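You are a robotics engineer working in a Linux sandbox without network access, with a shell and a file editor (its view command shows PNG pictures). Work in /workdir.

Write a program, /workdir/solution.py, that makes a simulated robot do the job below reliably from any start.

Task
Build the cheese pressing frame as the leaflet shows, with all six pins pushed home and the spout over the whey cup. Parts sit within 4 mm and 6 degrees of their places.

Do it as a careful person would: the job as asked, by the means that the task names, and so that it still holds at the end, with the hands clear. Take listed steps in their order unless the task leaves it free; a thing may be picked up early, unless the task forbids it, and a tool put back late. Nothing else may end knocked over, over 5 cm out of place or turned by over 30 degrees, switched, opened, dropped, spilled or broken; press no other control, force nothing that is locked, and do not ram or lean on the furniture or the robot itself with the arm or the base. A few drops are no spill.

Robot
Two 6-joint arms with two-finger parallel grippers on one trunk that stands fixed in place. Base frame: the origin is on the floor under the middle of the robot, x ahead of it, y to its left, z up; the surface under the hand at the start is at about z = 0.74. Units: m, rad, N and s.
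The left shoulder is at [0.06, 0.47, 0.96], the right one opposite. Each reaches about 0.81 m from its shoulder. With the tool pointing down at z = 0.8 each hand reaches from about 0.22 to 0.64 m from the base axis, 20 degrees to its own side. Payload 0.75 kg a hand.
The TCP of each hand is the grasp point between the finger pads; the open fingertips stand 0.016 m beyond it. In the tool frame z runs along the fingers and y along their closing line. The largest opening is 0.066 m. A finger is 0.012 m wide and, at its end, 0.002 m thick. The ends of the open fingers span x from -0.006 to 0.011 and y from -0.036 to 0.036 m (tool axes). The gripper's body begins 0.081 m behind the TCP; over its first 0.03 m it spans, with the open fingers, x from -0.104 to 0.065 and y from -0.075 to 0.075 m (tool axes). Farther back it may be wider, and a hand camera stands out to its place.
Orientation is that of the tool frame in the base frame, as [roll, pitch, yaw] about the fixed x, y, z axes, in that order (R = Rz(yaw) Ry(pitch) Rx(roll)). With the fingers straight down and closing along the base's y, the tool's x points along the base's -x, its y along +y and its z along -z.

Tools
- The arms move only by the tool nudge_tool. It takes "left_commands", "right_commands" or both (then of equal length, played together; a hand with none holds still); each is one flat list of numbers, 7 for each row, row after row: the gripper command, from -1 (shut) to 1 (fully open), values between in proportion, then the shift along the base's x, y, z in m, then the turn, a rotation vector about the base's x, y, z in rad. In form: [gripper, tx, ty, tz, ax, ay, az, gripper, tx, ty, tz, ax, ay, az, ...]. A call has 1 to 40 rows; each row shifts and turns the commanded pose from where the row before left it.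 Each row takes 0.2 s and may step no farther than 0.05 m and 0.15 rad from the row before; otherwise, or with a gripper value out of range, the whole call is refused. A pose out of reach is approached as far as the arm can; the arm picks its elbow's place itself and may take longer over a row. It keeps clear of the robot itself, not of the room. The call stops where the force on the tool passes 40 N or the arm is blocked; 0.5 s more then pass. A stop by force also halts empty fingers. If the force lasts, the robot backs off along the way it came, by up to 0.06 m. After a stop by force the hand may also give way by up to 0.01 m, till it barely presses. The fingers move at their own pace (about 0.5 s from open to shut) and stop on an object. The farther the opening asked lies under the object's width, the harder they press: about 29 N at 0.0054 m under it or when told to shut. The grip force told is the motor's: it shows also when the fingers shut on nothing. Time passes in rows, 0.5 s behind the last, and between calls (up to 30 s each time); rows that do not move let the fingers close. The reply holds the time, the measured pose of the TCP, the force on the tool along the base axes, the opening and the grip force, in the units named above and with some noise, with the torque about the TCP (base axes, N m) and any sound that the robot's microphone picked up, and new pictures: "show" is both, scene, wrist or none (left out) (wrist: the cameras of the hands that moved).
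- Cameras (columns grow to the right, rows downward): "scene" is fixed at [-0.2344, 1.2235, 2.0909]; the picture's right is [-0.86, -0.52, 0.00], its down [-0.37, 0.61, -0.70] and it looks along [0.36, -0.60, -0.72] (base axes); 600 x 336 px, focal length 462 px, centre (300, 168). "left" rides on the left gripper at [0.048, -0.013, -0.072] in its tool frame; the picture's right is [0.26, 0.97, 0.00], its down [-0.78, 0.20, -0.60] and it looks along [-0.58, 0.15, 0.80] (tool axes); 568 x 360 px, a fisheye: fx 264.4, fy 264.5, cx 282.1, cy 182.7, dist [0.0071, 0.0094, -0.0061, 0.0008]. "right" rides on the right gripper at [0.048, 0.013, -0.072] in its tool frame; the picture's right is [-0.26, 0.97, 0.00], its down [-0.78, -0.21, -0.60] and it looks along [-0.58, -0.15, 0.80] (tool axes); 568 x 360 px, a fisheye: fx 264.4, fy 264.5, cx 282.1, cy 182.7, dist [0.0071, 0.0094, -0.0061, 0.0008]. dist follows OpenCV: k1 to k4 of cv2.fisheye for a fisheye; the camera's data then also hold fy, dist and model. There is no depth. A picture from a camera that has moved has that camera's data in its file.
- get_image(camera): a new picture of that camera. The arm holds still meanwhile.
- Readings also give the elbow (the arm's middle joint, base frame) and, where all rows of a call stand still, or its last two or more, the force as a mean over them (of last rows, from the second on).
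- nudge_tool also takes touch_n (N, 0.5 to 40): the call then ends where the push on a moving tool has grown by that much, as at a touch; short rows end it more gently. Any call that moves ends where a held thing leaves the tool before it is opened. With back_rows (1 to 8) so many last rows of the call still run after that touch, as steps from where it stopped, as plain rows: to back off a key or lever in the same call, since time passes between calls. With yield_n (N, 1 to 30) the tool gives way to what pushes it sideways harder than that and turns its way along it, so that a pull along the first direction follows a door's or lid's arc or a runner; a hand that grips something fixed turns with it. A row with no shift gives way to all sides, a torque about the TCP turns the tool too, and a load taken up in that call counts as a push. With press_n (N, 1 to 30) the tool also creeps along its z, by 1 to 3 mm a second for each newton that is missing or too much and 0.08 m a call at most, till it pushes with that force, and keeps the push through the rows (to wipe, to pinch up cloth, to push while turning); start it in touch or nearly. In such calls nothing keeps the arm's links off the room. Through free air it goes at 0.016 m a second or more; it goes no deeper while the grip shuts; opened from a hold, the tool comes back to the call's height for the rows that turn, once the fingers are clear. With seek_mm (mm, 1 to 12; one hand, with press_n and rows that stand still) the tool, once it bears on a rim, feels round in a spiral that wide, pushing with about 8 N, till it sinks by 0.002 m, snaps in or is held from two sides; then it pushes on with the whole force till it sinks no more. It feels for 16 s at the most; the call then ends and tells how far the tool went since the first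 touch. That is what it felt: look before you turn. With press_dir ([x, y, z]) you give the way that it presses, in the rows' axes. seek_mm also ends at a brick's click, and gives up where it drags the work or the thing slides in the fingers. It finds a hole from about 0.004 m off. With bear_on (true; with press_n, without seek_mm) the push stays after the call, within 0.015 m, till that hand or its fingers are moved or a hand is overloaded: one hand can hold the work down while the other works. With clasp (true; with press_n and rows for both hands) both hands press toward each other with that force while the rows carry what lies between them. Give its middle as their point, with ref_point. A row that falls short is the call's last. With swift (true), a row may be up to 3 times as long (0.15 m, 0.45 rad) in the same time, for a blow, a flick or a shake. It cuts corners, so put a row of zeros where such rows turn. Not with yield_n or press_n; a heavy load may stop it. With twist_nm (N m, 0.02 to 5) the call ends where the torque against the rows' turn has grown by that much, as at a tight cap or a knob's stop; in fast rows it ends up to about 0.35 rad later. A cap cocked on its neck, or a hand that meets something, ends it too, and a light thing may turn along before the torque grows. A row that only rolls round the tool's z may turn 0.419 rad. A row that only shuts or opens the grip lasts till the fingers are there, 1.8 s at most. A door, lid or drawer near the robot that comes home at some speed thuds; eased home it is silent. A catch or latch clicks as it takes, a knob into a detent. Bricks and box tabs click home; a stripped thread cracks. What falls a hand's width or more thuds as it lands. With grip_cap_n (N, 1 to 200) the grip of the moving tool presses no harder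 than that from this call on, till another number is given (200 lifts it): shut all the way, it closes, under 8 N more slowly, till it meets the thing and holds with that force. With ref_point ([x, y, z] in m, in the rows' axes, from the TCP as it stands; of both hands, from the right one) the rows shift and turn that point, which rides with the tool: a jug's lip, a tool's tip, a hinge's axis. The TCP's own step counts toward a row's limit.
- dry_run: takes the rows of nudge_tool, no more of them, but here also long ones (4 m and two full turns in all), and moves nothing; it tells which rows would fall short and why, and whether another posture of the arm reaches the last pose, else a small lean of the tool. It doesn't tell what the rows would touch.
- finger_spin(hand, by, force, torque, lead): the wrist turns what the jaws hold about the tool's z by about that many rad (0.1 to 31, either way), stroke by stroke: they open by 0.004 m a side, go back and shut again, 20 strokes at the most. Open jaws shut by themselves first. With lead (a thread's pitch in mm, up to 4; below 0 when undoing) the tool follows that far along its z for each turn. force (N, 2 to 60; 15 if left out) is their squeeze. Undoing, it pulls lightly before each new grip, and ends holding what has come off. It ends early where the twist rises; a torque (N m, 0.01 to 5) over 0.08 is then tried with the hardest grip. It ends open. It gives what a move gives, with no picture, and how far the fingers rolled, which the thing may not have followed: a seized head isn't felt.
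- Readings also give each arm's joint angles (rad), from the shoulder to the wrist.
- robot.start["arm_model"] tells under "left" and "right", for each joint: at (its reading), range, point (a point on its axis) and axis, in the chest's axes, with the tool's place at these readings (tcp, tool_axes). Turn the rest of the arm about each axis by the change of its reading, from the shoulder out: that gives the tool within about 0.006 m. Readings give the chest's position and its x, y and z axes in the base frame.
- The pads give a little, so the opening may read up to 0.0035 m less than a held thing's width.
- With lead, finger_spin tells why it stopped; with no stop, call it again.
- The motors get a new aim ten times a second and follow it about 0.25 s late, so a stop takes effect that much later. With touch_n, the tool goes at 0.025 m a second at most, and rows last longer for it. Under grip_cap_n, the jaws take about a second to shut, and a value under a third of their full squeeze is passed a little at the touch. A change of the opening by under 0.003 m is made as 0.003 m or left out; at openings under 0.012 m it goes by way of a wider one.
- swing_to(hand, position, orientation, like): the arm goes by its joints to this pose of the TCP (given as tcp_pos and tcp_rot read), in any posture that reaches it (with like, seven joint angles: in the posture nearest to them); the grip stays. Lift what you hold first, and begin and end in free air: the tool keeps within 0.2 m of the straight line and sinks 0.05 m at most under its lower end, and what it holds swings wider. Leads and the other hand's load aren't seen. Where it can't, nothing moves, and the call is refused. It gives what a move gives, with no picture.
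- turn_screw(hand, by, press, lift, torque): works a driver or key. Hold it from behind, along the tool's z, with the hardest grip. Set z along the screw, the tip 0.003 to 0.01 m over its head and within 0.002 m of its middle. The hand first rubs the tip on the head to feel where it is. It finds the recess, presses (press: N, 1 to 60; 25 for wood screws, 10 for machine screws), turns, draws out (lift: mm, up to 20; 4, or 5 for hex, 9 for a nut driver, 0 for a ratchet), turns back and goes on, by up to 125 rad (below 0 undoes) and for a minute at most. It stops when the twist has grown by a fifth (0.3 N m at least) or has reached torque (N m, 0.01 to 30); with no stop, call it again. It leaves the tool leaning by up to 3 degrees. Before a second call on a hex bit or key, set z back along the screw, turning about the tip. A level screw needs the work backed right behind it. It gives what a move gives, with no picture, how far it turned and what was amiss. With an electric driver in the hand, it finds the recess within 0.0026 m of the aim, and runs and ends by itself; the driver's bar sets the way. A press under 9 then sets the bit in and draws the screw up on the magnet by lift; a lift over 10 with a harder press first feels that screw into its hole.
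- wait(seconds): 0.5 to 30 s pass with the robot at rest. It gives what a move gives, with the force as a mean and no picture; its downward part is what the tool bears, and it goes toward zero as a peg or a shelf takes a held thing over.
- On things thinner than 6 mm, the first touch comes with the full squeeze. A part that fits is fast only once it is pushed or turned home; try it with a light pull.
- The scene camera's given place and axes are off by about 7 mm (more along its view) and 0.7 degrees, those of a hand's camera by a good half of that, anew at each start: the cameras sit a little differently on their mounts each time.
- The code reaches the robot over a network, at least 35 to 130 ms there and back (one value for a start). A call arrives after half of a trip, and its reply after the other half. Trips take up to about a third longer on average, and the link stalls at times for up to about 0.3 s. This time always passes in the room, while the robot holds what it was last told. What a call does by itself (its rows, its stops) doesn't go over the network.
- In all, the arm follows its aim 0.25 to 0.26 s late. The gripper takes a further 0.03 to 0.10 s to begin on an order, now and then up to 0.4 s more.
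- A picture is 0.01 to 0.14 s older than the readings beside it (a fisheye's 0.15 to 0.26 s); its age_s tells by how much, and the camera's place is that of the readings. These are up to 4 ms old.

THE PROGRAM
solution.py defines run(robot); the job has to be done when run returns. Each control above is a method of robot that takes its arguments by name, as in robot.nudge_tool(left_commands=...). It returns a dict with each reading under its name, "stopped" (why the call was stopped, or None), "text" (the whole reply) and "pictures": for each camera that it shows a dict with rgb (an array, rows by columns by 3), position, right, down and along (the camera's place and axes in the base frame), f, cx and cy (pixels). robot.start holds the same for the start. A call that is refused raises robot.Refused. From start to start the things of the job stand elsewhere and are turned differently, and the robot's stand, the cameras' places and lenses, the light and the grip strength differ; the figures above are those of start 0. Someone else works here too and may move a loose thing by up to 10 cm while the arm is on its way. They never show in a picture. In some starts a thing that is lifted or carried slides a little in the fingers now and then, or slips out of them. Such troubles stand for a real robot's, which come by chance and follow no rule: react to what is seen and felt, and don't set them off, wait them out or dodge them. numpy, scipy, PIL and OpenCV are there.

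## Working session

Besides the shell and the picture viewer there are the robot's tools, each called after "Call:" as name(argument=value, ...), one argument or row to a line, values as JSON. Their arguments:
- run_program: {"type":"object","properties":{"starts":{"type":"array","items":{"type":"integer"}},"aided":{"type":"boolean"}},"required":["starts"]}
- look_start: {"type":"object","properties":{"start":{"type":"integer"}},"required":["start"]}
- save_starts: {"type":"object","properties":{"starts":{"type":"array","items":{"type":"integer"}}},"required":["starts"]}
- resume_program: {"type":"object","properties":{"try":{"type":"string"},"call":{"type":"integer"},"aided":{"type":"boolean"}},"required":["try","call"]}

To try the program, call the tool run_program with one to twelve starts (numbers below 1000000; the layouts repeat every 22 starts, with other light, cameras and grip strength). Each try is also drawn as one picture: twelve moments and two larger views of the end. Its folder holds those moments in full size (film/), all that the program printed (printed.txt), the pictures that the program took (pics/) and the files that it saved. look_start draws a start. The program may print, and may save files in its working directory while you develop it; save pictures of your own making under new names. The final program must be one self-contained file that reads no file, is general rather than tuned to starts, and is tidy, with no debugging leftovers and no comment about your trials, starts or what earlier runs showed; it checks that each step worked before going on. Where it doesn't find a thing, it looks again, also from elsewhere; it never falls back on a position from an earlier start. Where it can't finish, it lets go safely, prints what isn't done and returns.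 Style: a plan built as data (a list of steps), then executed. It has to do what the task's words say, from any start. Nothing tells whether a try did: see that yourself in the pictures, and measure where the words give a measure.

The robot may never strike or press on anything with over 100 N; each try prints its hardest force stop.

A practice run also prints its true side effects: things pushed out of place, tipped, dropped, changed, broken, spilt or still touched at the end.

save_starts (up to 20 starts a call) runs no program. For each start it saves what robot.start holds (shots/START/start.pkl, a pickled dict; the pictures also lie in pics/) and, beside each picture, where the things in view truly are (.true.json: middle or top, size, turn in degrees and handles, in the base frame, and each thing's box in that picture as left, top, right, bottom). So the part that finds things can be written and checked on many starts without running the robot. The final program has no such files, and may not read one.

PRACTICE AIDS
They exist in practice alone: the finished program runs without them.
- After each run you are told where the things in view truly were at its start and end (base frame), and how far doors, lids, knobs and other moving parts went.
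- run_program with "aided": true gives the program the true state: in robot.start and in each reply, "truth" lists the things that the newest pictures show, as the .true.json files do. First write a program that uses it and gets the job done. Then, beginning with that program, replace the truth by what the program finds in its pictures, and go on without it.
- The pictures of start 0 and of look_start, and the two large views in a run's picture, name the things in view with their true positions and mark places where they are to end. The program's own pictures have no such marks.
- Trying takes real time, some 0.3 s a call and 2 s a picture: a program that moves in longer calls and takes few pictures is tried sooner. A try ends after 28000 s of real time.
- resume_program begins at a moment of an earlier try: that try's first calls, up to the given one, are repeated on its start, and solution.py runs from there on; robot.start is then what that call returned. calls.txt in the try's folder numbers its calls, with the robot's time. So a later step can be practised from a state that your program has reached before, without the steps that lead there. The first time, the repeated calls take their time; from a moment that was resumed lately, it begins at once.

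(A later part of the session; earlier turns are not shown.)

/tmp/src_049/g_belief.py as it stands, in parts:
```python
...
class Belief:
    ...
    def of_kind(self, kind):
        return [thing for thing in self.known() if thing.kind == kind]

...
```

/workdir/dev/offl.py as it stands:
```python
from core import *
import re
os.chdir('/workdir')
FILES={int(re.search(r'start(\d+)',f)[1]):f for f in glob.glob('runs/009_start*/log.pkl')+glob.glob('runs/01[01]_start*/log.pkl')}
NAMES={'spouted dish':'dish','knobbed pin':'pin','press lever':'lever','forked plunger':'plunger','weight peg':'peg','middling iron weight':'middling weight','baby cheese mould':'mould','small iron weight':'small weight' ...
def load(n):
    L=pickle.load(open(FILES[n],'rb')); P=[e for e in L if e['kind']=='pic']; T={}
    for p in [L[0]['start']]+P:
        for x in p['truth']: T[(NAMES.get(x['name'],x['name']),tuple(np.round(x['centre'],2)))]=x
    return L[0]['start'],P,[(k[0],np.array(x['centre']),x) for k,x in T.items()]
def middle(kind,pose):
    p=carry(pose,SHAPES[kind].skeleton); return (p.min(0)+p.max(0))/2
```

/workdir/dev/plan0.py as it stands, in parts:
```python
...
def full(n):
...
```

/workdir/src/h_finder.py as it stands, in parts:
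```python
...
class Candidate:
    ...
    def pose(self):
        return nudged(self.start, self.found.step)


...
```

```bash
cd /workdir; ls dev/bel*.pkl | tr '\n' ' '; cat > /tmp/a.py <<'E'
import sys; sys.path.insert(0,'/workdir/dev')
from plan0 import *
import glob, re
for n in sorted(int(re.findall(r'\d+', f)[-1]) for f in glob.glob('dev/bel*.pkl')):
    b = full(n); out = []
    for t in b.things:
        if 'weight' in t.kind or t.kind == 'mould':
            r = [np.linalg.norm(t.pose[:2, 3] - s) for s in ([0.06, 0.47], [0.06, -0.47])]
            out.append(f"{t.kind[:3]} {min(r):.2f}{'LR'[int(np.argmin(r))]}")
    p = b.of_kind('base')[0].pose[:2, 3]; e = p + [0, -0.15]
    print(n, n % 22, *sorted(out), 'base', p.round(2), 'eye', *[f'{np.linalg.norm(e - s):.2f}' for s in ([0.06, 0.47], [0.06, -0.47])])
E
python /tmp/a.py
```

```text
dev/bel22.pkl dev/bel23.pkl dev/bel24.pkl dev/bel25.pkl dev/bel26.pkl dev/bel27.pkl dev/bel28.pkl dev/bel29.pkl dev/bel30.pkl dev/bel31.pkl dev/bel32.pkl dev/bel33.pkl dev/bel34.pkl dev/bel35.pkl dev/bel36.pkl dev/bel37.pkl dev/bel38.pkl dev/bel39.pkl dev/bel40.pkl dev/bel41.pkl 22 0 lar 0.51R mid 0.51L mou 0.58R sma 0.26R base [0.48 0.14] eye 0.64 0.63
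23 1 lar 0.54R mid 0.41R mou 0.75R sma 0.56R base [0.53 0.06] eye 0.73 0.61
24 2 lar 0.55R mid 0.50R mou 0.61R sma 0.36R base [0.48 0.2 ] eye 0.59 0.67
25 3 lar 0.49R mid 0.52R mou 0.63R sma 0.42R base [0.48 0.1 ] eye 0.67 0.59
26 4 lar 0.46R mid 0.67R mou 0.54R sma 0.43R base [ 0.48 -0.  ] eye 0.75 0.52
27 5 lar 0.54R mid 0.51R mou 0.60R sma 0.44R base [0.43 0.2 ] eye 0.56 0.64
28 6 lar 0.34R mid 0.59R mou 0.73R sma 0.54R base [0.48 0.1 ] eye 0.67 0.59
29 7 lar 0.47R mid 0.41R mou 0.68R sma 0.39R base [0.43 0.15] eye 0.60 0.60
30 8 lar 0.47R mid 0.44R mou 0.24R sma 0.37R base [0.43 0.1 ] eye 0.64 0.57
31 9 lar 0.28R mid 0.49R mou 0.64R sma 0.61R base [0.43 0.2 ] eye 0.56 0.64
32 10 lar 0.54R mid 0.51R mou 0.28R sma 0.41R base [0.43 0.06] eye 0.68 0.53
33 11 lar 0.46R mid 0.61R mou 0.65R sma 0.17R base [0.43 0.05] eye 0.68 0.52
34 12 lar 0.47R mid 0.66R mou 0.52R sma 0.42R base [0.43 0.15] eye 0.59 0.60
35 13 lar 0.27R mid 0.66R mou 0.53R sma 0.18R base [ 0.43 -0.05] eye 0.77 0.45
36 14 lar 0.60R mid 0.39R mou 0.50R sma 0.22R base [0.44 0.14] eye 0.61 0.60
37 15 lar 0.52R mid 0.30R mou 0.65R sma 0.54R base [0.47 0.15] eye 0.63 0.63
38 16 lar 0.72R mid 0.57R mou 0.64R sma 0.56R base [0.48 0.2 ] eye 0.59 0.67
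39 17 lar 0.39R mid 0.51R mou 0.41R sma 0.32R base [0.38 0.05] eye 0.65 0.49
40 18 lar 0.36R mid 0.25R mou 0.51R sma 0.29R base [0.43 0.15] eye 0.60 0.60
41 19 lar 0.50R mid 0.53R mou 0.54R sma 0.66R base [0.43 0.15] eye 0.60 0.60
```

```bash
cd /workdir; cat src/h_finder.py
```

```text
# ---------------------------------------------------------------- finding things

# Colours as warmth, greenness and lightness (logarithms; the table sets the white balance): means and spreads.
COLOURS = {
    "white": ((0.0, 0.01, 0.3), (0.14, 0.07, 0.45)), "brown": ((0.53, 0.025, -0.3), (0.24, 0.06, 0.55)),
    "pale": ((0.5, 0.1, 0.05), (0.24, 0.07, 0.3)), "cheese": ((0.4, 0.14, 0.15), (0.25, 0.1, 0.4)),
    "blue": ((-0.8, 0.0, -0.2), (0.24, 0.08, 0.42)), "yellow": ((0.88, 0.3, -0.4), (0.35, 0.14, 0.5)),
    "dark": ((-0.02, 0.01, -0.7), (0.14, 0.06, 0.35)), "red": ((0.87, -0.32, -0.25), (0.3, 0.14, 0.45)),
}
LYING = np.array([[0, 0, 1.0], [1, 0, 0], [0, 1, 0]])


def scattered(features, count):
    """Indices of rows that lie far apart."""
    chosen, apart = [], np.full(len(features), np.inf)
    for _ in range(min(count, len(features))):
        chosen.append(int(np.argmax(apart)))
        apart = np.minimum(apart, np.linalg.norm(features - features[chosen[-1]], axis=1))
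    return chosen


class Kind:
    """How a kind of thing looks, and how it lies on the table."""

    def __init__(self, name, colour, sweep, rotation=np.eye(3), count=1, coloured=lambda x, y, z: True):
        """The sweep is the range of turns on the table, in degrees, that a search has to try."""
        self.name, self.shape, self.colour, self.sweep, self.count = name, SHAPES[name], colour, sweep * DEG, count
        low, high = self.shape.bounds
        points = np.random.default_rng(0).uniform(low - 9 * MM, high + 9 * MM, (12000, 3))
        depth, painted = self.shape.distance(points), coloured(*points.T / MM)
        core, halo = points[painted & (depth < -1.2 * MM)], points[painted & (depth > 5 * MM) & (depth < 9 * MM)]
        self.core, self.halo = core[:40], halo[scattered(halo, 80)]
        turned = self.shape.skeleton @ rotation.T
        middle = (turned.min(0) + turned.max(0)) / 2
        self.resting = frame([-middle[0], -middle[1], -turned[:, 2].min()], rotation)

    def at(self, x, y, yaw):
        return frame([x, y, TABLE], rz(yaw)) @ self.resting

    def stencil(self):
        """Some of the level edges that show from above when it lies: their points and headings."""
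        eye = carry(inverse(self.resting), [0.01, 0.02, 3.0])
        points, tangents = self.shape.edges(eye)
        keep = ~self.shape.hides(eye, points + self.resting[2, :3] * 0.6 * MM)
        points, tangents = carry(self.resting, points), tangents @ self.resting[:3, :3].T
        keep &= (np.abs(tangents[:, 2]) < 0.4) & (points[:, 2] > 0.5 * MM) & (points[:, 2] < 0.07)
        points, headings = points[keep], np.arctan2(tangents[keep, 1], tangents[keep, 0])
        chosen = scattered(np.column_stack([points, 0.01 * np.cos(2 * headings), 0.01 * np.sin(2 * headings)]), 48)
        return points[chosen], headings[chosen]

    def yaws(self):
        reach = np.linalg.norm(self.stencil[0][:, :2], axis=1).max()
        count = max(1, int(self.sweep / min(0.006 / reach, 12 * DEG)))
        return (np.arange(count) / count - 0.5) * self.sweep

    def doubt(self, wide):
        """How far its pose may differ from a supposed one on the table. Pins and the peg may lie on other things."""
        height, tilt = {"pin": (6 * MM, 10 * DEG), "peg": (3 * MM, 0.5 * DEG)}.get(self.name, (0.3 * MM, 0.3 * DEG))
        return spread([wide, wide, height], [tilt, tilt, wide / MM * DEG])


KINDS = {kind.name: kind for kind in (
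    Kind("base", "brown", 120, coloured=lambda x, y, z: (z < 18) & (x > -64)),
    Kind("pin rest", "white", 180), Kind("guide bar", "brown", 180), Kind("lever", "brown", 360),
    Kind("tall post", "pale", 360, LYING), Kind("short post", "pale", 360, LYING), Kind("plunger", "white", 360, LYING),
    Kind("dish", "white", 360), Kind("mould", "cheese", 0, coloured=lambda x, y, z: (z > 34) & (np.hypot(x, y) < 18)),
    Kind("follower", "blue", 0), Kind("cup", "yellow", 0), Kind("peg", "yellow", 0), Kind("large weight", "dark", 0),
    Kind("middling weight", "dark", 0), Kind("small weight", "dark", 0),
    Kind("pin", "red", 360, count=6, coloured=lambda x, y, z: x < -2),
)}


class Overhead:
    """A view laid flat at a few levels, telling how near each cell is to an edge of each heading."""

    CELL, HEADINGS, BORDER = 3 * MM, 12, 56
    LEVELS = np.array([5, 11, 18, 27, 40, 58]) * MM

    def __init__(self, shot):
        self.shot, self.view = shot, shot.view
        centre = self.view.pose[:2, 3] + 0.3 * self.view.pose[:2, 2]
        self.xs, self.ys = (np.arange(max(c - 0.38, low), min(c + 0.38, high), self.CELL)
                            for c, low, high in zip(centre, (0.1, -0.75), (0.95, 0.8)))
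        self.grid = np.stack(np.meshgrid(self.xs, self.ys, [TABLE], indexing="ij"), -1)[:, :, 0]
        self.pixels = [self.view.project(self.grid + EZ * level) for level in self.LEVELS]
        self.nearness, self.likeness = functools.cache(self._nearness), functools.cache(self._likeness)

    def _nearness(self, level):
        view, pixels = self.view, self.pixels[level]
        along_x, along_y = np.gradient(pixels, axis=(0, 1))
        area = np.abs(along_x[..., 0] * along_y[..., 1] - along_x[..., 1] * along_y[..., 0])
        distances = view.lookup(view.chamfer().transpose(1, 2, 0), pixels)
        maps = []
        for angle in np.arange(self.HEADINGS) * np.pi / self.HEADINGS:
            tangent = np.cos(angle) * along_x + np.sin(angle) * along_y
            bins = np.rint(np.arctan2(tangent[..., :1], -tangent[..., 1:]) / np.pi * View.BINS).astype(int) % View.BINS
            width = np.maximum(0.8 * area / (np.linalg.norm(tangent, axis=-1) + 1e-9), 1.1)
            maps.append(np.exp(-0.5 * (np.take_along_axis(distances, bins, 2)[..., 0] / width) ** 2))
        maps = np.array(maps, np.float32)
        return np.pad((maps - 0.5 * maps.mean(0)) * view.shows(pixels), ((0, 0), (self.BORDER,) * 2, (self.BORDER,) * 2))

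    def _likeness(self, level, colour):
        pixels = self.pixels[level]
        return np.pad((self.shot.likeness(pixels, colour) * self.view.shows(pixels)).astype(np.float32), self.BORDER)

    def propose(self, kind, count):
        """The best few poses for a kind of thing lying on the table."""
        (points, headings), core = kind.stencil, carry(kind.resting, kind.core[:16])
        levels, core_levels = (np.abs(p[:, 2:] - self.LEVELS).argmin(1) for p in (points, core))
        rows, columns = self.grid.shape[:2]
        best, best_yaw = np.zeros((rows, columns), np.float32), np.zeros((rows, columns))
        for yaw in kind.yaws():
            cells, core_cells = (np.rint(p @ rz(yaw)[:2].T / self.CELL).astype(int) + self.BORDER for p in (points, core))
            bins = np.rint((headings + yaw) / np.pi * self.HEADINGS).astype(int) % self.HEADINGS
            edge = sum(self.nearness(level)[k, i:i + rows, j:j + columns] for level, k, (i, j) in zip(levels, bins, cells))
            fill = sum(self.likeness(level, kind.colour)[i:i + rows, j:j + columns] for level, (i, j) in zip(core_levels, core_cells))
            score = edge / len(points) * np.minimum(fill / len(core) / 0.4, 1)
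            best_yaw[score > best] = yaw
            np.maximum(best, score, out=best)
        for _ in range(count):
            i, j = np.unravel_index(np.argmax(best), best.shape)
            if best[i, j] < 0.18:
                return
            best[max(i - 3, 0):i + 4, max(j - 3, 0):j + 4] = 0
            yield kind.at(self.xs[i], self.ys[j], best_yaw[i, j])


@dataclass(eq=False)
class Candidate:
    """A thing that a picture seems to show."""
    kind: Kind
    start: np.ndarray
    found: Fit
    whole: float
    merit: float

    @property
    def pose(self):
        return nudged(self.start, self.found.step)


class Shot:
    """A picture of a hand's camera, taken at the pose that the belief holds, and what can be learned from it."""

    def __init__(self, belief, side, picture):
        self.belief, self.side, self.view = belief, side, View(picture)
        limb = belief.limbs[side]
        self.open = self.view.free.copy()
        self._mask_fingers()
        red, green, blue = np.log(self.view.smooth + 10).transpose(2, 0, 1)
        self.tones = np.dstack([red - blue, green - (red + blue) / 2, (red + green + blue) / 3])
        table = (self.beyond > 0) & (red - blue < -0.12) & (np.abs(self.tones[..., 1]) < 0.12) & (blue > 4.5)
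        self.clipped = self.view.smooth.max(2) > 247
        if table.sum() > 6000:
            limb.table_tone[2] = np.median(self.tones[table, 2])
        if (table & ~self.clipped).sum() > 6000:
            limb.table_tone[:2] = np.median(self.tones[table & ~self.clipped, :2], axis=0)
        self.tones -= (limb.table_tone - (-0.31, 0.03, 0)) * (0.6, 0.6, 1)

    def _mask_fingers(self):
        limb, view = self.belief.limbs[self.side], self.view
        view.pose = limb.mount
        grid = np.stack(np.meshgrid(np.arange(0.5, view.width, 2), np.arange(0.5, view.height, 2)), -1)
        eye = limb.mount[:3, 3]
        hidden = finger_shape(limb.gap).hides(eye, eye + 0.2 * view.rays(grid.reshape(-1, 2)), 0.6 * MM)
        hidden = cv2.resize(hidden.reshape(grid.shape[:2]).astype(np.uint8), (view.width, view.height))
        self.beyond = self.open & (1 - hidden)
        self.refresh()

    def refresh(self, thing=None):
        """Brings the view up to the belief. Only a thing in this hand can lie in front of the fingers."""
        self.view.pose = self.belief.camera(self.side)
        self.view.free = self.open if thing is not None and thing.holder == self.side else self.beyond

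    def screens(self, but=None):
        belief = self.belief
        bodies = [Body(thing.shape, belief.pose(thing)) for thing in belief.things if thing is not but and not thing.lost]
        if but is not None and but.holder == self.side:
            bodies.append(belief.hand_bodies(self.side)[0])
        return bodies + belief.hand_bodies(other_side(self.side)) + belief.table.fixtures

    def likeness(self, pixels, colour):
        """How well pixels match a colour. Overexposed ones may be paler."""
        (mean, wide), tones = np.array(COLOURS[colour]), self.view.lookup(self.tones, pixels)
        plain, pale = ((((tones - mean * fade) / wide) ** 2).sum(-1) for fade in (1, np.array([0.5, 0.7, 1])))
        return np.exp(-0.5 * np.where(self.view.lookup(self.clipped, pixels), np.minimum(plain, pale), plain))

    def well_placed(self, thing_pose, shape):
        """Whether the camera is near enough to a thing, and high enough over it, to judge what it is."""
        ray = self.view.pose[:3, 3] - carry(thing_pose, shape.ball[0])
        return np.linalg.norm(ray) < 0.46 and unit(ray)[2] > 0.72

    def _in_sight(self, points, screens, margin=0.0):
        seen, eye = self.view.shows(self.view.project(points)), self.view.pose[:3, 3]
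        for screen in screens:
            into = inverse(screen.pose)
            seen &= ~screen.shape.hides(carry(into, eye), carry(into, points), margin)
        return seen

    def colouring(self, kind, pose, screens):
        """How much of the thing is in sight, how well that has its colour, and how much the colour spills over."""
        body = Body(kind.shape, pose)
        screens = in_the_way(self.view, body, screens)
        core, halo = carry(pose, kind.core), carry(pose, kind.halo)
        seen = self._in_sight(core, screens)
        fill = self.likeness(self.view.project(core[seen]), kind.colour).mean() if seen.any() else 0.0
        whole = min(seen.mean(), self.view.shows(self.view.project(carry(pose, kind.shape.skeleton))).mean())
        beside = self._in_sight(2 * halo - self.view.pose[:3, 3], screens + [body], 3 * MM)
        spill = np.sort(self.likeness(self.view.project(halo[beside]), kind.colour))[-3:].mean() if beside.any() else 0.0
        return whole, fill, spill

    def map_table(self):
        """Notes where the picture shows the bare table."""
        table = self.belief.table
        self.refresh()
        pixels = self.view.project(table.grid)
        warmth, greenness, lightness = self.view.lookup(self.tones, pixels).transpose(2, 0, 1)
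        near = self.view.shows(pixels) & (np.linalg.norm(table.grid - self.view.pose[:3, 3], axis=2) < 0.6)
        table.seen |= near
        table.bare |= near & (warmth < -0.13) & (np.abs(greenness - 0.02) < 0.08) & (lightness > -0.4)
        for base in self.belief.of_kind("base"):
            table.place_fixtures(base.pose[:3, 3])

    def calibrate(self):
        """Finds the camera's place on the hand from the edges of the fingers."""
        belief, limb = self.belief, self.belief.limbs[self.side]
        self.view.free = self.open
        slopes = belief.tool_slopes(self.side) - belief.camera_slopes(self.side, limb.tool()[:3, 3])
        found = fit(self.view, belief.hand_bodies(self.side)[0], belief.doubt(slopes), [], belief.rng)
        if found and found.agreement > 0.6:
            belief.absorb(slopes, found.information, found.pull, spread(0.3 * MM, 0.4 * DEG))
        self._mask_fingers()

    def learn(self, thing, found):
        belief, origin = self.belief, self.belief.pose(thing)[:3, 3]
        floor = 0.05 * MM + 0.0012 * np.linalg.norm(origin - self.view.pose[:3, 3])
        belief.absorb(belief.slopes(thing) - belief.camera_slopes(self.side, origin), found.information, found.pull,
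                      spread(floor, floor / thing.shape.ball[1]))
        thing.sightings += 1

    def track(self, thing, slack=None):
        """Fits a known thing, if need be with some slack, and learns from it. True if it shows, False if it should but does not."""
        belief, pose, kind = self.belief, self.belief.pose(thing), KINDS[thing.kind]
        self.refresh(thing)
        prior = belief.doubt(belief.slopes(thing) - belief.camera_slopes(self.side, pose[:3, 3]))
        loose = not (thing.holder or thing.fitted or thing.kind == "base")
        slacks = [np.zeros((6, 6))] + ([slack] * 2 if slack is not None else [kind.doubt(4 * MM)] * loose)
        screens, fits, verdict = self.screens(thing), [], None
        for slack in slacks:
            found = fit(self.view, Body(thing.shape, pose), prior + slack, screens, belief.rng)
            if found is None or found.extent < 12:
                break
            whole, fill, _ = self.colouring(kind, nudged(pose, found.step), screens)
            surprise = found.step @ np.linalg.solve(prior + slack, found.step)
            if found.weakest > 0.3 and surprise < 40 and (fill > 0.08 or whole < 0.3 or found.agreement > 0.78 or not loose):
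                fits.append((found.agreement - 0.06 * slack.any(), found, slack))
            verdict = False if whole >= 0.8 or loose and found.extent > 60 and found.agreement < 0.22 else None
            if fits and fits[-1][0] > 0.62 or loose and verdict is None:
                break
        merit, found, slack = max(fits, key=lambda one: one[0], default=(0, None, None))
        if merit < (0.46 if thing.holder or len(slacks) > 2 else 0.54):
            return verdict
        belief.loosen(thing, slack)
        self.learn(thing, found)
        return True

    def track_all(self, slacks):
        """Fits all things, the large and sure ones first, and returns what track() says of each."""
        things = [thing for thing in self.belief.things if not thing.lost]
        things.sort(key=lambda thing: (thing.kind != "base", thing in slacks, -thing.shape.ball[1]))
        return {thing: self.track(thing, slacks.get(thing)) for thing in things}

    def candidates(self, overhead, kind):
        belief, screens = self.belief, self.screens()
        for pose in overhead.propose(kind, 2 * kind.count + 1):
            if belief.occupied(kind.name, pose):
                continue
            camera = belief.doubt(belief.camera_slopes(self.side, pose[:3, 3]))
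            found = fit(self.view, Body(kind.shape, pose), camera + kind.doubt(30 * MM), screens, belief.rng,
                        camera + kind.doubt(2.5 * MM))
            if found and found.extent > 14:
                whole, fill, spill = self.colouring(kind, nudged(pose, found.step), screens)
                merit = found.agreement - 1.5 * max(0.62 - found.weakest, 0) - max(0.45 - fill, 0) - 0.25 * max(spill - 0.4, 0) * (kind.name not in FIXED)
                yield Candidate(kind, pose, found, whole, merit)

    def discover(self, names, merit=0.66, whole=0.96):
        """Looks for missing things of these kinds and adds those that show clearly."""
        belief = self.belief
        self.refresh()
        names = [name for name in names if belief.missing(name)]
        overhead = Overhead(self) if names else None
        found = [one for name in names for one in self.candidates(overhead, KINDS[name])]
        claimed = []
        for one in sorted(found, key=lambda one: -(one.merit - 0.5) * one.found.extent):
            name = one.kind.name
            if one.merit < merit - 0.08 or not belief.missing(name) or belief.occupied(name, one.pose, claimed):
                continue
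            plain = one.whole >= whole and self.well_placed(one.pose, one.kind.shape)
            if one.merit > merit and (one.whole > 0.6 if name in FIXED else plain):
                thing = belief.add(name, one.start, one.kind.doubt(30 * MM))
                self.learn(thing, one.found)
            else:
                claimed.append(Body(one.kind.shape, one.pose))
                belief.hints.append(one)
        self.refresh()
```

```bash
cd /workdir; cat src/g_belief.py; bash dev/tr.sh 051_start60 346 400
```

```text
# ---------------------------------------------------------------- what is known

@dataclass(eq=False)
class Thing:
    """A part. Its pose is in the base frame, or in the tool's frame while a hand holds it. A fitted one rests on its mates."""
    kind: str
    pose: np.ndarray
    slot: slice
    holder: str = None
    grip: object = None
    fitted: bool = False
    lost: bool = False
    sightings: int = 0

    @property
    def shape(self):
        return SHAPES[self.kind]


class Limb:
    """An arm's readings and the estimated errors that lie between them and the true poses."""

    OFFSETS = np.diag(np.array([0.02, 0.012, 0.015, 0.035, 0.035, 0.06]) ** 2)
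    DRIFT = spread(1.3 * MM, 0.3 * DEG)
    MOUNT = spread(3.5 * MM, 0.35 * DEG)

    def __init__(self, side, start, claim):
        self.side, self.chain = side, Chain(side, np.array(start["chest position"]))
        self.offsets, self.drift = np.zeros(6), np.zeros(6)
        self.slots = claim(self.OFFSETS), claim(self.DRIFT), claim(self.MOUNT)
        self.joints, self.gap = self.read(start)
        self.mount = inverse(self.chain.pose(self.joints)) @ View(start["pictures"][side]).pose
        self.table_tone = np.array([-0.31, 0.03, 5.1])
        self.anchors = 0        # the pictures that have tied this arm's camera to the base plate

    def read(self, reply):
        """The joint angles that agree best with the readings of the joints and of the tool's pose, and the jaws' opening."""
        roll, pitch, yaw = reply[self.side + "_tcp_rot"]
        pose = frame(reply[self.side + "_tcp_pos"], rz(yaw) @ ry(pitch) @ rx(roll))
        joints = np.delete(reply[self.side + "_joint angles"], 2)
        weights = 0.55e-3 / np.repeat([0.25 * MM, 1e-3], 3)
        jacobian, miss = self.chain.jacobian(joints) * weights[:, None], step_to(self.chain.pose(joints), pose) * weights
        return joints + np.linalg.solve(jacobian.T @ jacobian + np.eye(6), jacobian.T @ miss), reply[self.side + "_finger_gap"]

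    def tool(self):
        """Where the tool truly is."""
        return nudged(self.chain.pose(self.joints + self.offsets), self.drift)


class Table:
    """A map of where the bare table top has been seen, and the fixtures that follow from it."""

    CELL = 5 * MM

    def __init__(self):
        self.xs, self.ys = np.arange(0.08, 1.1, self.CELL), np.arange(-0.9, 0.9, self.CELL)
        self.grid = np.stack(np.meshgrid(self.xs, self.ys, [TABLE], indexing="ij"), -1)[:, :, 0]
        self.seen, self.bare = (np.zeros(self.grid.shape[:2], bool) for _ in range(2))
        self.fixtures, self.beyond, self.top = [Body(SHAPES["leaflet"], frame([0.58, 0, TABLE]))], [], None

    def place_fixtures(self, base):
        """The leaflet's stand is the gap in the table top behind the base."""
        evidence = np.where(self.bare, 1, -0.6 * self.seen).astype(np.float32)
        stand = np.ones((26, 92), np.float32)
        stand[4:, 4:-4] = -1
        scores = cv2.filter2D(evidence, -1, stand, anchor=(46, 4), borderType=cv2.BORDER_CONSTANT)
        offset = self.grid - base
        scores[(np.abs(offset[..., 0] - 0.24) > 0.1) | (np.abs(offset[..., 1]) > 0.22)] = -np.inf
        corner = self.grid[np.unravel_index(np.argmax(scores), scores.shape)]
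        self.fixtures = [Body(SHAPES["leaflet"], frame(corner))]

    def outline(self, things):
        """The top reaches at least as far as the things on it, and on while whole lines of cells are bare.

        Beyond its right end stands a neighbour's work.
        """
        points = np.vstack([carry(thing.pose, thing.shape.skeleton) for thing in things])
        rows, columns = (slice(index.min(), index.max() + 1) for index in self.cells(points[points[:, 0] < 0.72]))

        def widened(span, shares):
            ends = []
            for start, way in ((span.start, -1), (span.stop - 1, 1)):
                beyond = shares[start::way][1:]
                clear = (beyond > 0.85) & (np.minimum.accumulate(beyond) > 0.4)
                ends.append(start + way * (np.flatnonzero(clear).max(initial=-1) + 1))
            return slice(ends[0], ends[1] + 1)

        rows, columns = widened(rows, self.bare[:, columns].mean(1)), widened(columns, self.bare[rows].mean(0))
        self.top = np.zeros(self.bare.shape, np.uint8)
        self.top[rows, columns] = 1
        self.beyond = [Body(SHAPES["neighbour"], frame([0.53, self.ys[columns.start] - 0.02, TABLE]))]

    def cells(self, points):
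        index = np.rint((points[..., :2] - self.grid[0, 0, :2]) / self.CELL).astype(int)
        return np.clip(index[..., 0], 0, len(self.xs) - 1), np.clip(index[..., 1], 0, len(self.ys) - 1)


class Belief:
    """An extended Kalman filter over the errors of both arms and the poses of all things."""

    FLOOR = spread(0.15 * MM, 0.15 * DEG)

    def __init__(self, start):
        self.cov = np.zeros((0, 0))
        self.limbs = {side: Limb(side, start, self._claim) for side in SIDES}
        self.things, self.hints, self.table = [], [], Table()
        self.rng = np.random.default_rng(0)

    def _claim(self, cov):
        size = len(self.cov)
        self.cov = np.pad(self.cov, (0, 6))
        self.cov[size:, size:] = cov
        return slice(size, size + 6)

    def add(self, kind, pose, cov):
        """Enters a thing that has been found. It takes the place of the nearest lost one of its kind."""
        lost = [thing for thing in self.things if thing.kind == kind and thing.lost]
        if not lost:
            self.things.append(Thing(kind, pose, self._claim(cov)))
            return self.things[-1]
        thing = min(lost, key=lambda thing: np.linalg.norm(thing.pose[:3, 3] - pose[:3, 3]))
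        thing.lost, thing.fitted, thing.sightings = False, False, 0
        self.restate(thing, pose, np.zeros((6, len(self.cov))), cov)
        return thing

    def known(self):
        return [thing for thing in self.things if not thing.lost]

    def of_kind(self, kind):
        return [thing for thing in self.known() if thing.kind == kind]

    def missing(self, kind):
        return KINDS[kind].count - len(self.of_kind(kind))

    def occupied(self, kind, pose, others=()):
        """Whether a thing at this pose would lie deep in a known one."""
        core = carry(pose, KINDS[kind].core)
        bodies = [Body(thing.shape, self.pose(thing)) for thing in self.things
                  if not thing.lost and not (thing.kind in FIXED and kind in ("pin", "peg"))]
        for body in bodies + self.table.fixtures + list(others):
            distances = body.shape.distance(carry(inverse(body.pose), core))
            if (distances < 0).mean() > 0.25 or distances.min() < -6 * MM:
                return True
        return False

    def pose(self, thing):
        return self.limbs[thing.holder].tool() @ thing.pose if thing.holder else thing.pose

    def camera(self, side):
        return self.limbs[side].tool() @ self.limbs[side].mount

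    def hand_bodies(self, side):
        limb = self.limbs[side]
        return [Body(finger_shape(limb.gap), limb.tool()), Body(PALM, limb.tool())]

    # Slopes tell how a pose (as a step in the base frame) depends on the whole state.

    def tool_slopes(self, side, point=None):
        limb = self.limbs[side]
        slopes = np.zeros((6, len(self.cov)))
        slopes[:, limb.slots[0]], slopes[:, limb.slots[1]] = limb.chain.jacobian(limb.joints + limb.offsets), np.eye(6)
        return slopes if point is None else leverage(limb.tool()[:3, 3], point) @ slopes

    def camera_slopes(self, side, point):
        limb, slopes = self.limbs[side], self.tool_slopes(side, point)
        slopes[:, limb.slots[2]] = leverage(self.camera(side)[:3, 3], point) @ both(limb.tool()[:3, :3])
        return slopes

    def slopes(self, thing, point=None):
        origin = self.pose(thing)[:3, 3]
        slopes = self.tool_slopes(thing.holder, origin) if thing.holder else np.zeros((6, len(self.cov)))
        slopes[:, thing.slot] = both(self.limbs[thing.holder].tool()[:3, :3]) if thing.holder else np.eye(6)
        return slopes if point is None else leverage(origin, point) @ slopes

    def doubt(self, slopes):
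        return slopes @ self.cov @ slopes.T + spread(0.02 * MM, 0.02 * DEG)

    def absorb(self, slopes, information, pull, floor=FLOOR):
        """Takes in a measurement of the step that the slopes describe, trusting it no better than the floor."""
        damping = np.linalg.inv(np.eye(6) + information @ floor)
        information, pull = damping @ information, damping @ pull
        link = self.cov @ slopes.T
        gain = link @ np.linalg.inv(np.eye(6) + information @ slopes @ link)
        change = gain @ pull
        self.cov = self.cov - gain @ information @ link.T
        self.cov = (self.cov + self.cov.T) / 2
        for limb in self.limbs.values():
            limb.offsets = limb.offsets + change[limb.slots[0]]
            limb.drift = limb.drift + change[limb.slots[1]]
            limb.mount = nudged(limb.mount, change[limb.slots[2]])
        for thing in self.things:
            thing.pose = nudged(thing.pose, change[thing.slot])

    def restate(self, thing, pose, slopes, cov):
        """Gives a thing a new pose that hangs on the state by the slopes, with some doubt of its own."""
        rows = slopes @ self.cov
        self.cov[thing.slot, :], self.cov[:, thing.slot] = rows, rows.T
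        self.cov[thing.slot, thing.slot] = rows @ slopes.T + cov
        thing.pose = pose

    def loosen(self, thing, cov):
        """Adds doubt, given in the base frame, to a thing's pose."""
        axes = both(self.limbs[thing.holder].tool()[:3, :3]) if thing.holder else np.eye(6)
        self.cov[thing.slot, thing.slot] += axes.T @ cov @ axes

    def attach(self, thing, side, grip):
        """The jaws have shut on a thing: they centre it and line it up with their pads."""
        tool = self.limbs[side].tool()
        slopes = both(tool[:3, :3].T) @ (self.slopes(thing) - self.tool_slopes(side, thing.pose[:3, 3]))
        pose, nominal = inverse(tool) @ thing.pose, inverse(grip.tool)
        back = leverage(grip.pad, pose[:3, 3])
        shaken = spread(np.array([0.5, 3, 0.5]) * MM, np.array([12 if grip.makeshift else 4, 1.2, 4]) * DEG)
        self.restate(thing, pose, slopes, back @ shaken @ back.T)
        thing.holder, thing.grip, thing.fitted = side, grip, False
        slopes = np.zeros((6, len(self.cov)))
        slopes[:, thing.slot] = np.linalg.inv(back)
        firm = (0 if grip.makeshift else 1) / ((4 if thing.kind == "dish" else 1.2) * DEG) ** 2
        information = np.diag([0, 1 / (0.5 * MM) ** 2, 0, firm, 0, firm])
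        self.absorb(slopes, information, information @ slopes[:, thing.slot] @ step_to(pose, nominal))

    def detach(self, thing, cov):
        pose, slopes = self.pose(thing), self.slopes(thing)
        thing.holder = None
        self.restate(thing, pose, slopes, cov)

    def tie(self, thing, mate, pose, cov):
        """Takes a thing to be at a pose that hangs on a mate, give or take the covariance."""
        self.restate(thing, pose, self.slopes(mate, pose[:3, 3]), cov)

    def lay_pins(self):
        """A pin's roll does not show, so it is taken to lie level; and no pin lies in the table."""
        for pin in self.of_kind("pin"):
            if not (pin.holder or pin.fitted) and abs(pin.pose[2, 0]) < 0.9:
                beside = unit(np.cross(EZ, pin.pose[:3, 0]))
                pin.pose = frame(pin.pose[:3, 3], np.column_stack([pin.pose[:3, 0], beside, np.cross(pin.pose[:3, 0], beside)]))
                points = carry(pin.pose, pin.shape.skeleton)
                lowest = points[np.argmin(points[:, 2])]
                if lowest[2] < TABLE - 0.3 * MM:
                    information = np.diag([0, 0, 1 / (0.5 * MM) ** 2, 0, 0, 0])
                    self.absorb(self.slopes(pin, lowest), information, information[2] * (TABLE - lowest[2]))

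    def held(self, side):
        return next((thing for thing in self.things if thing.holder == side), None)

    def read(self, reply):
        """Takes in new readings. The farther an arm has gone, the more of its drift is new."""
        for limb in self.limbs.values():
            joints, limb.gap = limb.read(reply)
            keep = np.exp(-np.linalg.norm(joints - limb.joints) / 0.5)
            limb.joints, limb.drift, slot = joints, limb.drift * keep, limb.slots[1]
            self.cov[slot, :] *= keep
            self.cov[:, slot] *= keep
            self.cov[slot, slot] += (1 - keep ** 2) * limb.DRIFT
346 look l 12 dtool [-0.1 -0.2 -0.5]
346 review -> True off[-0.4 -0. 1.5] rot[-0.1 0.2 0.] h1.5
346 ==== STEP guide bar call 346
346 next_move guide bar -> move guide bar 2.6 via [39. 69.5 74.] 
346 take guide bar left c0.1+0.9 w38 gap58 z[15 -37 -92] x[-6 -93 37] at[-2 9 22] MK
348 travel_to err[0.5 -0.2 0. -0.2 -0. -0.]
350 look l 5 dtool [0.5 -0.2 0.1]
352 glide err[-1.4 0.4 0.2 0.1 -0.1 -0.1]
353 look l 3 dtool [0.2 -0.2 -0.4]
354 glide err[-1.5 -0.6 -0.6 0. 0.2 0.1]
355 steer err[0.6 0.7 0.3 -0. 0.2 0.2]
356 steer err[1.7 0.3 -0.8 -0. 0.2 0.2]
357 steer err[-0.5 0.6 0.2 0.1 0.9 -0.]
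358 jaws 0.0m 38.1
359 glide err[-0.1 0.8 1.1 0.3 -0.1 -0.6]
360 look l 3 held:True dtool [0.5 0.1 -0.4] dheld [0. 0. 0. 2.4 -0.3 1.2]
360 put guide bar [39. 69.5 74.]
362 travel_to err[-0.9 -1.1 -1.6 -0.2 0.1 0.1]
363 look l 1 held:True dtool [-0. -0. 0.] dheld [0. 0.1 0.4 -0.1 -0.1 -0.1]
364 glide err[0.4 -0.1 1.5 0. -0.1 0.1]
365 push 0.7N err[1.1 0.6 -0.3 0.2 -0.3 -0.1]
368 glide err[-0.5 1.6 -0.4 0.3 -0. 0.1]
369 look l 1 dtool [0. 0. 0.1]
369 ==== STEP guide bar call 369
369 next_move guide bar -> move guide bar 0.0 
369 take guide bar left c0.0+0.0 w38 gap58 z[0 0 -100] x[0 100 0] at[0 -3 18]
371 travel_to err[1.2 -0.8 0.7 -0.1 0.2 -0.3]
373 look l 2 dtool [-0.1 0. 0.1]
375 glide err[-1.8 -1. -0.4 -0.2 0.2 0.1]
376 look l 1 dtool [0.1 0.1 -0.]
377 glide err[0.1 0.4 -0. -0.2 0. 0.2]
378 steer err[0.7 0.9 -0.7 -0.2 0.1 0.2]
379 steer err[1.2 1.3 0.9 -0.1 -0. 0.2]
380 steer err[0. 0.6 -0.8 -0. -0.1 0.3]
381 jaws 0.0m 37.4
382 glide err[0.6 -0.3 1.4 0.1 0. -0.1]
383 look l 1 held:True dtool [0. -0. 0.] dheld [-0.2 0.2 0.2 -0. -0.2 0.3]
385 travel_to err[1.7 1.3 1.2 -0.3 -0.1 0.1]
386 look l 7 held:True dtool [0.3 -0.3 1.1] dheld [0.1 -0.1 -0.3 0.1 0.1 -0.1]
387 glide err[-0.9 0.9 1. -0.3 -0.1 0.2]
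388 look l 7 held:True dtool [-0. -0. 0.2] dheld [0. -0. -0. 0.1 0. -0.]
389 steer err[0. 0.1 1.6 -0.4 -0.7 0.2]
390 steer err[-0.4 -0.6 1.6 -0.6 -1.1 0.1]
391 steer err[1.1 -1.3 0.3 -0.9 -1.5 0.1]
392 steer err[-0.5 0.9 -1.2 -0.6 -1. 0.1]
393 steer err[0.1 0.5 0.1 -0.7 -1.1 0.1]
394 push 0.4N err[0.5 -0.4 -6. 0.3 0.3 -0.1]
394 slide 71.8m -> 66.2m 
395 push 0.4N err[1.1 -0.7 2.8 -0.2 -0.4 0.1]
396 push 2.2N err[-0.4 -0.8 -8. 0.2 0.5 -0.1]
397 push 0.4N err[-0.8 -0.8 -5.3 0.4 0.4 -0.1]
397 slide 60.0m -> 55.2m 
398 glide err[-0.1 1. 0.8 0.2 -0.1 -0.1]
399 look l 9 held:True dtool [0. -0.5 -0.5] dheld [-1.7 0.2 -0.3 -0.9 -16.1 -0.3]
400 steer err[-0.4 -6.8 -0.8 16.1 0.6 0.2]
```

```bash
cd /workdir; cat src/e_parts.py | sed -n 1,163p; cat dev/ed.py dev/build.py; grep -n "def \|^class " src/a_geom.py src/b_shape.py src/d_view.py | cut -c1-150
```

```text
# ---------------------------------------------------------------- the parts, each in its frame as assembled

def holes(shape, half, z, radius=4.2, y=0.0):
    for sign in (1, -1):
        shape.circle((sign * half, y, z), EX, radius)


def fork(shape, half, z0, z1, hole):
    for sign in (1, -1):
        shape.box((half - 6.05) / 2, half, z0, z1, x=sign * (half + 6.05) / 2)
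    holes(shape, half, hole)


def base_shape():
    shape = Shape(3)
    shape.box(64.5, 119.5, 0, 20)
    for y in (85, -85):
        shape.prism((16.5, 16.5, 20, 0, y), (16.5, 16.5, 56, 0, y))
        shape.square(13.3, 13.3, 56, y=y)
        holes(shape, 16.5, 42, 4.5, y)
        for sign in (1, -1):
            shape.solid(1.6, 16.5, 20, 56, sign * 14.9, y)
            shape.solid(16.5, 1.6, 20, 56, 0, y + sign * 14.9)
            shape.circle((sign * 50, y / 85 * 105, 21), EZ, 7.8)
            shape.disc(20, 25.5, 5, x=sign * 50, y=y / 85 * 105, ends=(False, False), sides=False)
    shape.disc(20, 26, 54.1, 51.3, sides=False)
    shape.box(31.5, 30, 0, 3, x=-95.8)
    shape.disc(3, 9, 24.3, 22.4, x=-96.7, sides=False)
    return shape


def post_shape(tall):
    shape = Shape()
    for x, y, _ in shape.square(12.3, 12.3, 0.2):
        shape.line((x, y, 0), (x * 1.05, y * 1.05, 12))
        shape.line((x * 1.05, y * 1.05, 12), (x * 1.05, y * 1.05, 114.8))
    shape.square(12.9, 12.9, 114.8)
    shape.solid(12.3, 12.3, 0, 12)
    shape.solid(12.9, 12.9, 12, 114.8)
    holes(shape, 12.9, 22)
    holes(shape, 10.6, 142.2)
    shape.box(10.6, 10.6, 114.8, 168.5 if tall else 151.6)
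    if tall:
        fork(shape, 10.6, 168.5, 194.6, 180.6)
    else:
        shape.square(10.1, 10.1, 154.8)
        shape.solid(10.1, 10.1, 151, 154.8)
    return shape


def bar_shape():
    shape = Shape()
    shape.prism((18.9, 109.6, 0.2), (18.9, 109.6, 17.6))
    start = -109.6
    for y, half in ((-85, 11.5), (0, 10.45), (85, 11.5)):
        shape.prism((half, half, 0.2, 0, y), (half, half, 17.6, 0, y))
        for sign in (1, -1):
            shape.solid((18.9 - half) / 2, half + 1, 0.2, 17.6, sign * (18.9 + half) / 2, y)
        shape.solid(18.9, (y - half - start) / 2, 0.2, 17.6, y=(y - half + start) / 2)
        start = y + half
    shape.solid(18.9, (109.6 - start) / 2, 0.2, 17.6, y=(109.6 + start) / 2)
    return shape


def plunger_shape():
    shape = Shape()
    shape.box(9.4, 9.4, 0.1, 93)
    fork(shape, 9.7, 93, 118.8, 104)
    return shape


def lever_shape():
    shape = Shape()
    shape.box(5.4, 117.4, 0, 20.6, y=-17.6)
    shape.disc(0, 20.6, 16, 5.4, y=-150.2)
    for y in (0, 85):
        holes(shape, 5.4, 10.8, y=y)
    return shape


def pin_shape():
    shape = Shape(1.5)
    shape.tube((-19.4, 0, 0), (0, 0, 0), 7.9)
    shape.tube((-21.9, 0, 0), (-19.4, 0, 0), 5.4, ends=(True, False), sides=False)
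    shape.tube((0, 0, 0), (36.5, 0, 0), 3.05, ends=(False, True))
    shape.outline((36.5, 0, 0), (40, 0, 0), 3.05, 1.4)
    shape.tube((36.5, 0, 0), (40, 0, 0), 1.4, ends=(False, True), sides=False)
    return shape


def dish_shape():
    shape = Shape(3)
    shape.disc(0, 19.4, 50, 46.4, ends=(False, True))
    shape.circle((0, 0, 0), EZ, 50)
    shape.disc(0, 4, 47, ends=(False, False), sides=False)
    shape.disc(4, 8.2, 41.2, 39.3, ends=(False, True), sides=False)
    for y in (7.7, -7.7):
        shape.line((-47, y, 28), (-86, y, 28))
        shape.line((-50, y, 20), (-86, y, 20))
        shape.line((-86, y, 20), (-86, y, 28))
        shape.solid(19.5, 0.8, 20, 28, -66.5, y * 0.9)
    shape.line((-86, -7.7, 21), (-86, 7.7, 21))
    shape.solid(19.5, 7.7, 20, 22, -66.5)
    return shape


def round_shape(spacing, *discs):
    """Stacked discs (bottom, top, radius, bore); a negative bore marks a filling, of which only the top shows."""
    shape = Shape(spacing)
    for z0, z1, radius, bore in discs:
        shape.disc(z0, z1, radius, max(bore, 0), ends=(bore >= 0, True), sides=bore >= 0)
    return shape


def rack_shape():
    shape = Shape(3)
    shape.box(34.9, 150.4, 0, 6)
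    shape.disc(6, 29.5, 11, 6, y=-131.2, ends=(False, True))
    for y in 134.2 - 43.3 * np.arange(6):
        for x, half_y, top in ((22.2, 7, 27), (-7, 7, 27), (-26, 3, 16)):
            shape.solid(2.5, half_y, 6, top, x, y)
    return shape


def leaflet_shape():
    shape = Shape(6)
    corners = [(0, 210, 3), (0, -210, 3), (148, -210, 260), (148, 210, 260)]
    for k in range(4):
        shape.line(corners[k - 1], corners[k])
    shape.hull([(x + 1, y, z) for x, y, z in corners] + [(185, 210, 0), (185, -210, 0)])
    return shape


def robot_shape():
    """What an arm keeps clear of, seen from its shoulder: its pillar, and the beam that carries both arms."""
    shape = Shape(50)
    shape.disc(-220, 40, 95)
    shape.box(102, 125, -300, -50)
    shape.box(128, 1000, -300, -117)
    return shape


def block_shape(half_x, half_y, top, x, y):
    shape = Shape(20)
    shape.box(half_x, half_y, 0, top, x=x, y=y)
    return shape


SHAPES = {
    "neighbour": block_shape(200, 150, 280, 200, -150), "steadying hand": block_shape(90, 140, 220, 0, -160),
    "robot": robot_shape(), "leaflet": leaflet_shape(), "base": base_shape(), "pin rest": rack_shape(),
    "tall post": post_shape(True), "short post": post_shape(False), "guide bar": bar_shape(),
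    "plunger": plunger_shape(), "lever": lever_shape(), "pin": pin_shape(), "dish": dish_shape(),
    "cup": round_shape(2, (0, 31.2, 21.7, 18.3), (0, 3, 18.3, -1)),
    "mould": round_shape(3, (0, 59.9, 38.1, 34.3), (0, 41.9, 34.3, -1)),
    "follower": round_shape(2, (0, 7.2, 33.4, 0), (7.2, 30, 15.7, 0)),
    "peg": round_shape(1.5, (0, 15.2, 5.1, 0), (15.2, 19, 14.8, 0), (19, 80.5, 5.2, 0)),
    "large weight": round_shape(2, (0, 16, 27, 6.2)), "middling weight": round_shape(2, (0, 16, 22, 6.2)),
    "small weight": round_shape(2, (0, 16, 17, 6.2)),
}
FIXED = ("base", "pin rest")
def sub(path, *pairs):
    s=open('/workdir/'+path).read()
    for a,b in zip(pairs[::2],pairs[1::2]):
        assert s.count(a)==1,(path,s.count(a),a[:60])
        s=s.replace(a,b)
    open('/workdir/'+path,'w').write(s)
# usage: build.py final | build.py [until=NAME] [resume=RUN:CALL]
import sys,glob,pickle,base64,os
os.chdir('/workdir')
src=''.join(open(f).read() for f in sorted(glob.glob('src/*.py')))
o=dict(a.split('=') for a in sys.argv[1:] if '=' in a)
if 'final' not in sys.argv:
    blob=start=None
    if 'resume' in o:
        r,c=o['resume'].split(':'); d=pickle.load(open(glob.glob(f'runs/{r}*/log.pkl')[0],'rb')); blob=base64.b64encode(d['ck'][int(c)]).decode()
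        start={k:(v if not hasattr(v,'tolist') else v.tolist()) for k,v in d['log'][0]['start'].items() if k.startswith(('left_','right_','chest'))}
    src+=f"\nRESUME={blob!r}\nSTART={start!r}\nUNTIL={o.get('until')!r}\nKEEP_LOOKS={o.get('keep','1')=='1'}\n"+open('dev/tail.py').read()
    if 'extra' in o: src+=open(o['extra']).read()
open('solution.py','w').write(src); compile(src,'solution.py','exec')
src/a_geom.py:28:def unit(v):
src/a_geom.py:33:def turn(vector):
src/a_geom.py:38:def turn_of(matrix):
src/a_geom.py:47:def turns(axis, angles):
src/a_geom.py:60:def frame(position=(0, 0, 0), rotation=np.eye(3)):
src/a_geom.py:66:def inverse(pose):
src/a_geom.py:70:def carry(pose, points):
src/a_geom.py:74:def shifted(pose, by):
src/a_geom.py:78:def backed(tool, by):
src/a_geom.py:82:def nudged(pose, step):
src/a_geom.py:87:def step_to(start, goal):
src/a_geom.py:92:def spread(shift, angle, axes=np.eye(3)):
src/a_geom.py:100:def leverage(origin, point):
src/a_geom.py:107:def both(rotation):
src/a_geom.py:112:def across(axis):
src/a_geom.py:118:def other_side(side):
src/a_geom.py:122:def heading(vector):
src/a_geom.py:126:def wrap(angle):
src/b_shape.py:5:class Shape:
src/b_shape.py:8:    def __init__(self, spacing=2.0):
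src/b_shape.py:13:    def _add(self, points, tangents):
src/b_shape.py:17:    def _stations(self, length):
src/b_shape.py:21:    def line(self, a, b):
src/b_shape.py:25:    def square(self, half_x, half_y, z, x=0.0, y=0.0):
src/b_shape.py:31:    def prism(self, low, high):
src/b_shape.py:36:    def circle(self, centre, axis, radius):
src/b_shape.py:41:    def solid(self, half_x, half_y, z0, z1, x=0.0, y=0.0):
src/b_shape.py:46:    def hull(self, corners):
src/b_shape.py:50:    def box(self, half_x, half_y, z0, z1, x=0.0, y=0.0):
src/b_shape.py:54:    def outline(self, a, b, radius_a, radius_b):
src/b_shape.py:60:    def tube(self, a, b, radius, bore=0.0, ends=(True, True), sides=True):
src/b_shape.py:71:    def disc(self, z0, z1, radius, bore=0.0, x=0.0, y=0.0, **options):
src/b_shape.py:74:    def edges(self, eye):
src/b_shape.py:88:    def skeleton(self):
src/b_shape.py:94:    def bounds(self):
src/b_shape.py:98:    def ball(self):
src/b_shape.py:104:    def sections(self):
src/b_shape.py:111:    def hides(self, eye, points, margin=-0.25 * MM):
src/b_shape.py:141:    def distance(self, points):
src/b_shape.py:158:def farthest(shape, start, end):
src/d_view.py:5:class View:
src/d_view.py:10:    def __init__(self, picture):
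src/d_view.py:26:    def pixels(self, points):
src/d_view.py:37:    def project(self, points):
src/d_view.py:40:    def rays(self, pixels):
src/d_view.py:51:    def on_level(self, pixels, z):
src/d_view.py:55:    def lookup(self, image, pixels):
src/d_view.py:59:    def shows(self, pixels):
src/d_view.py:62:    def chamfer(self):
src/d_view.py:79:    def edge_offsets(self, pixels, normals, reach):
src/d_view.py:98:class Body:
src/d_view.py:105:class Trace:
src/d_view.py:113:    def motion(self, world, origin):
src/d_view.py:118:def visible(view, body, screens=()):
src/d_view.py:133:def trace(view, body, screens=()):
src/d_view.py:148:def search(view, edges, motion, cov, rng, tries=1500):
src/d_view.py:174:def measure(view, edges, reach):
src/d_view.py:180:def agreement(view, edges, sections):
src/d_view.py:190:class Fit:
src/d_view.py:200:def in_the_way(view, body, bodies):
src/d_view.py:202:    def cone(one):
src/d_view.py:213:def fit(view, body, prior, bodies, rng, doubt=None):
```

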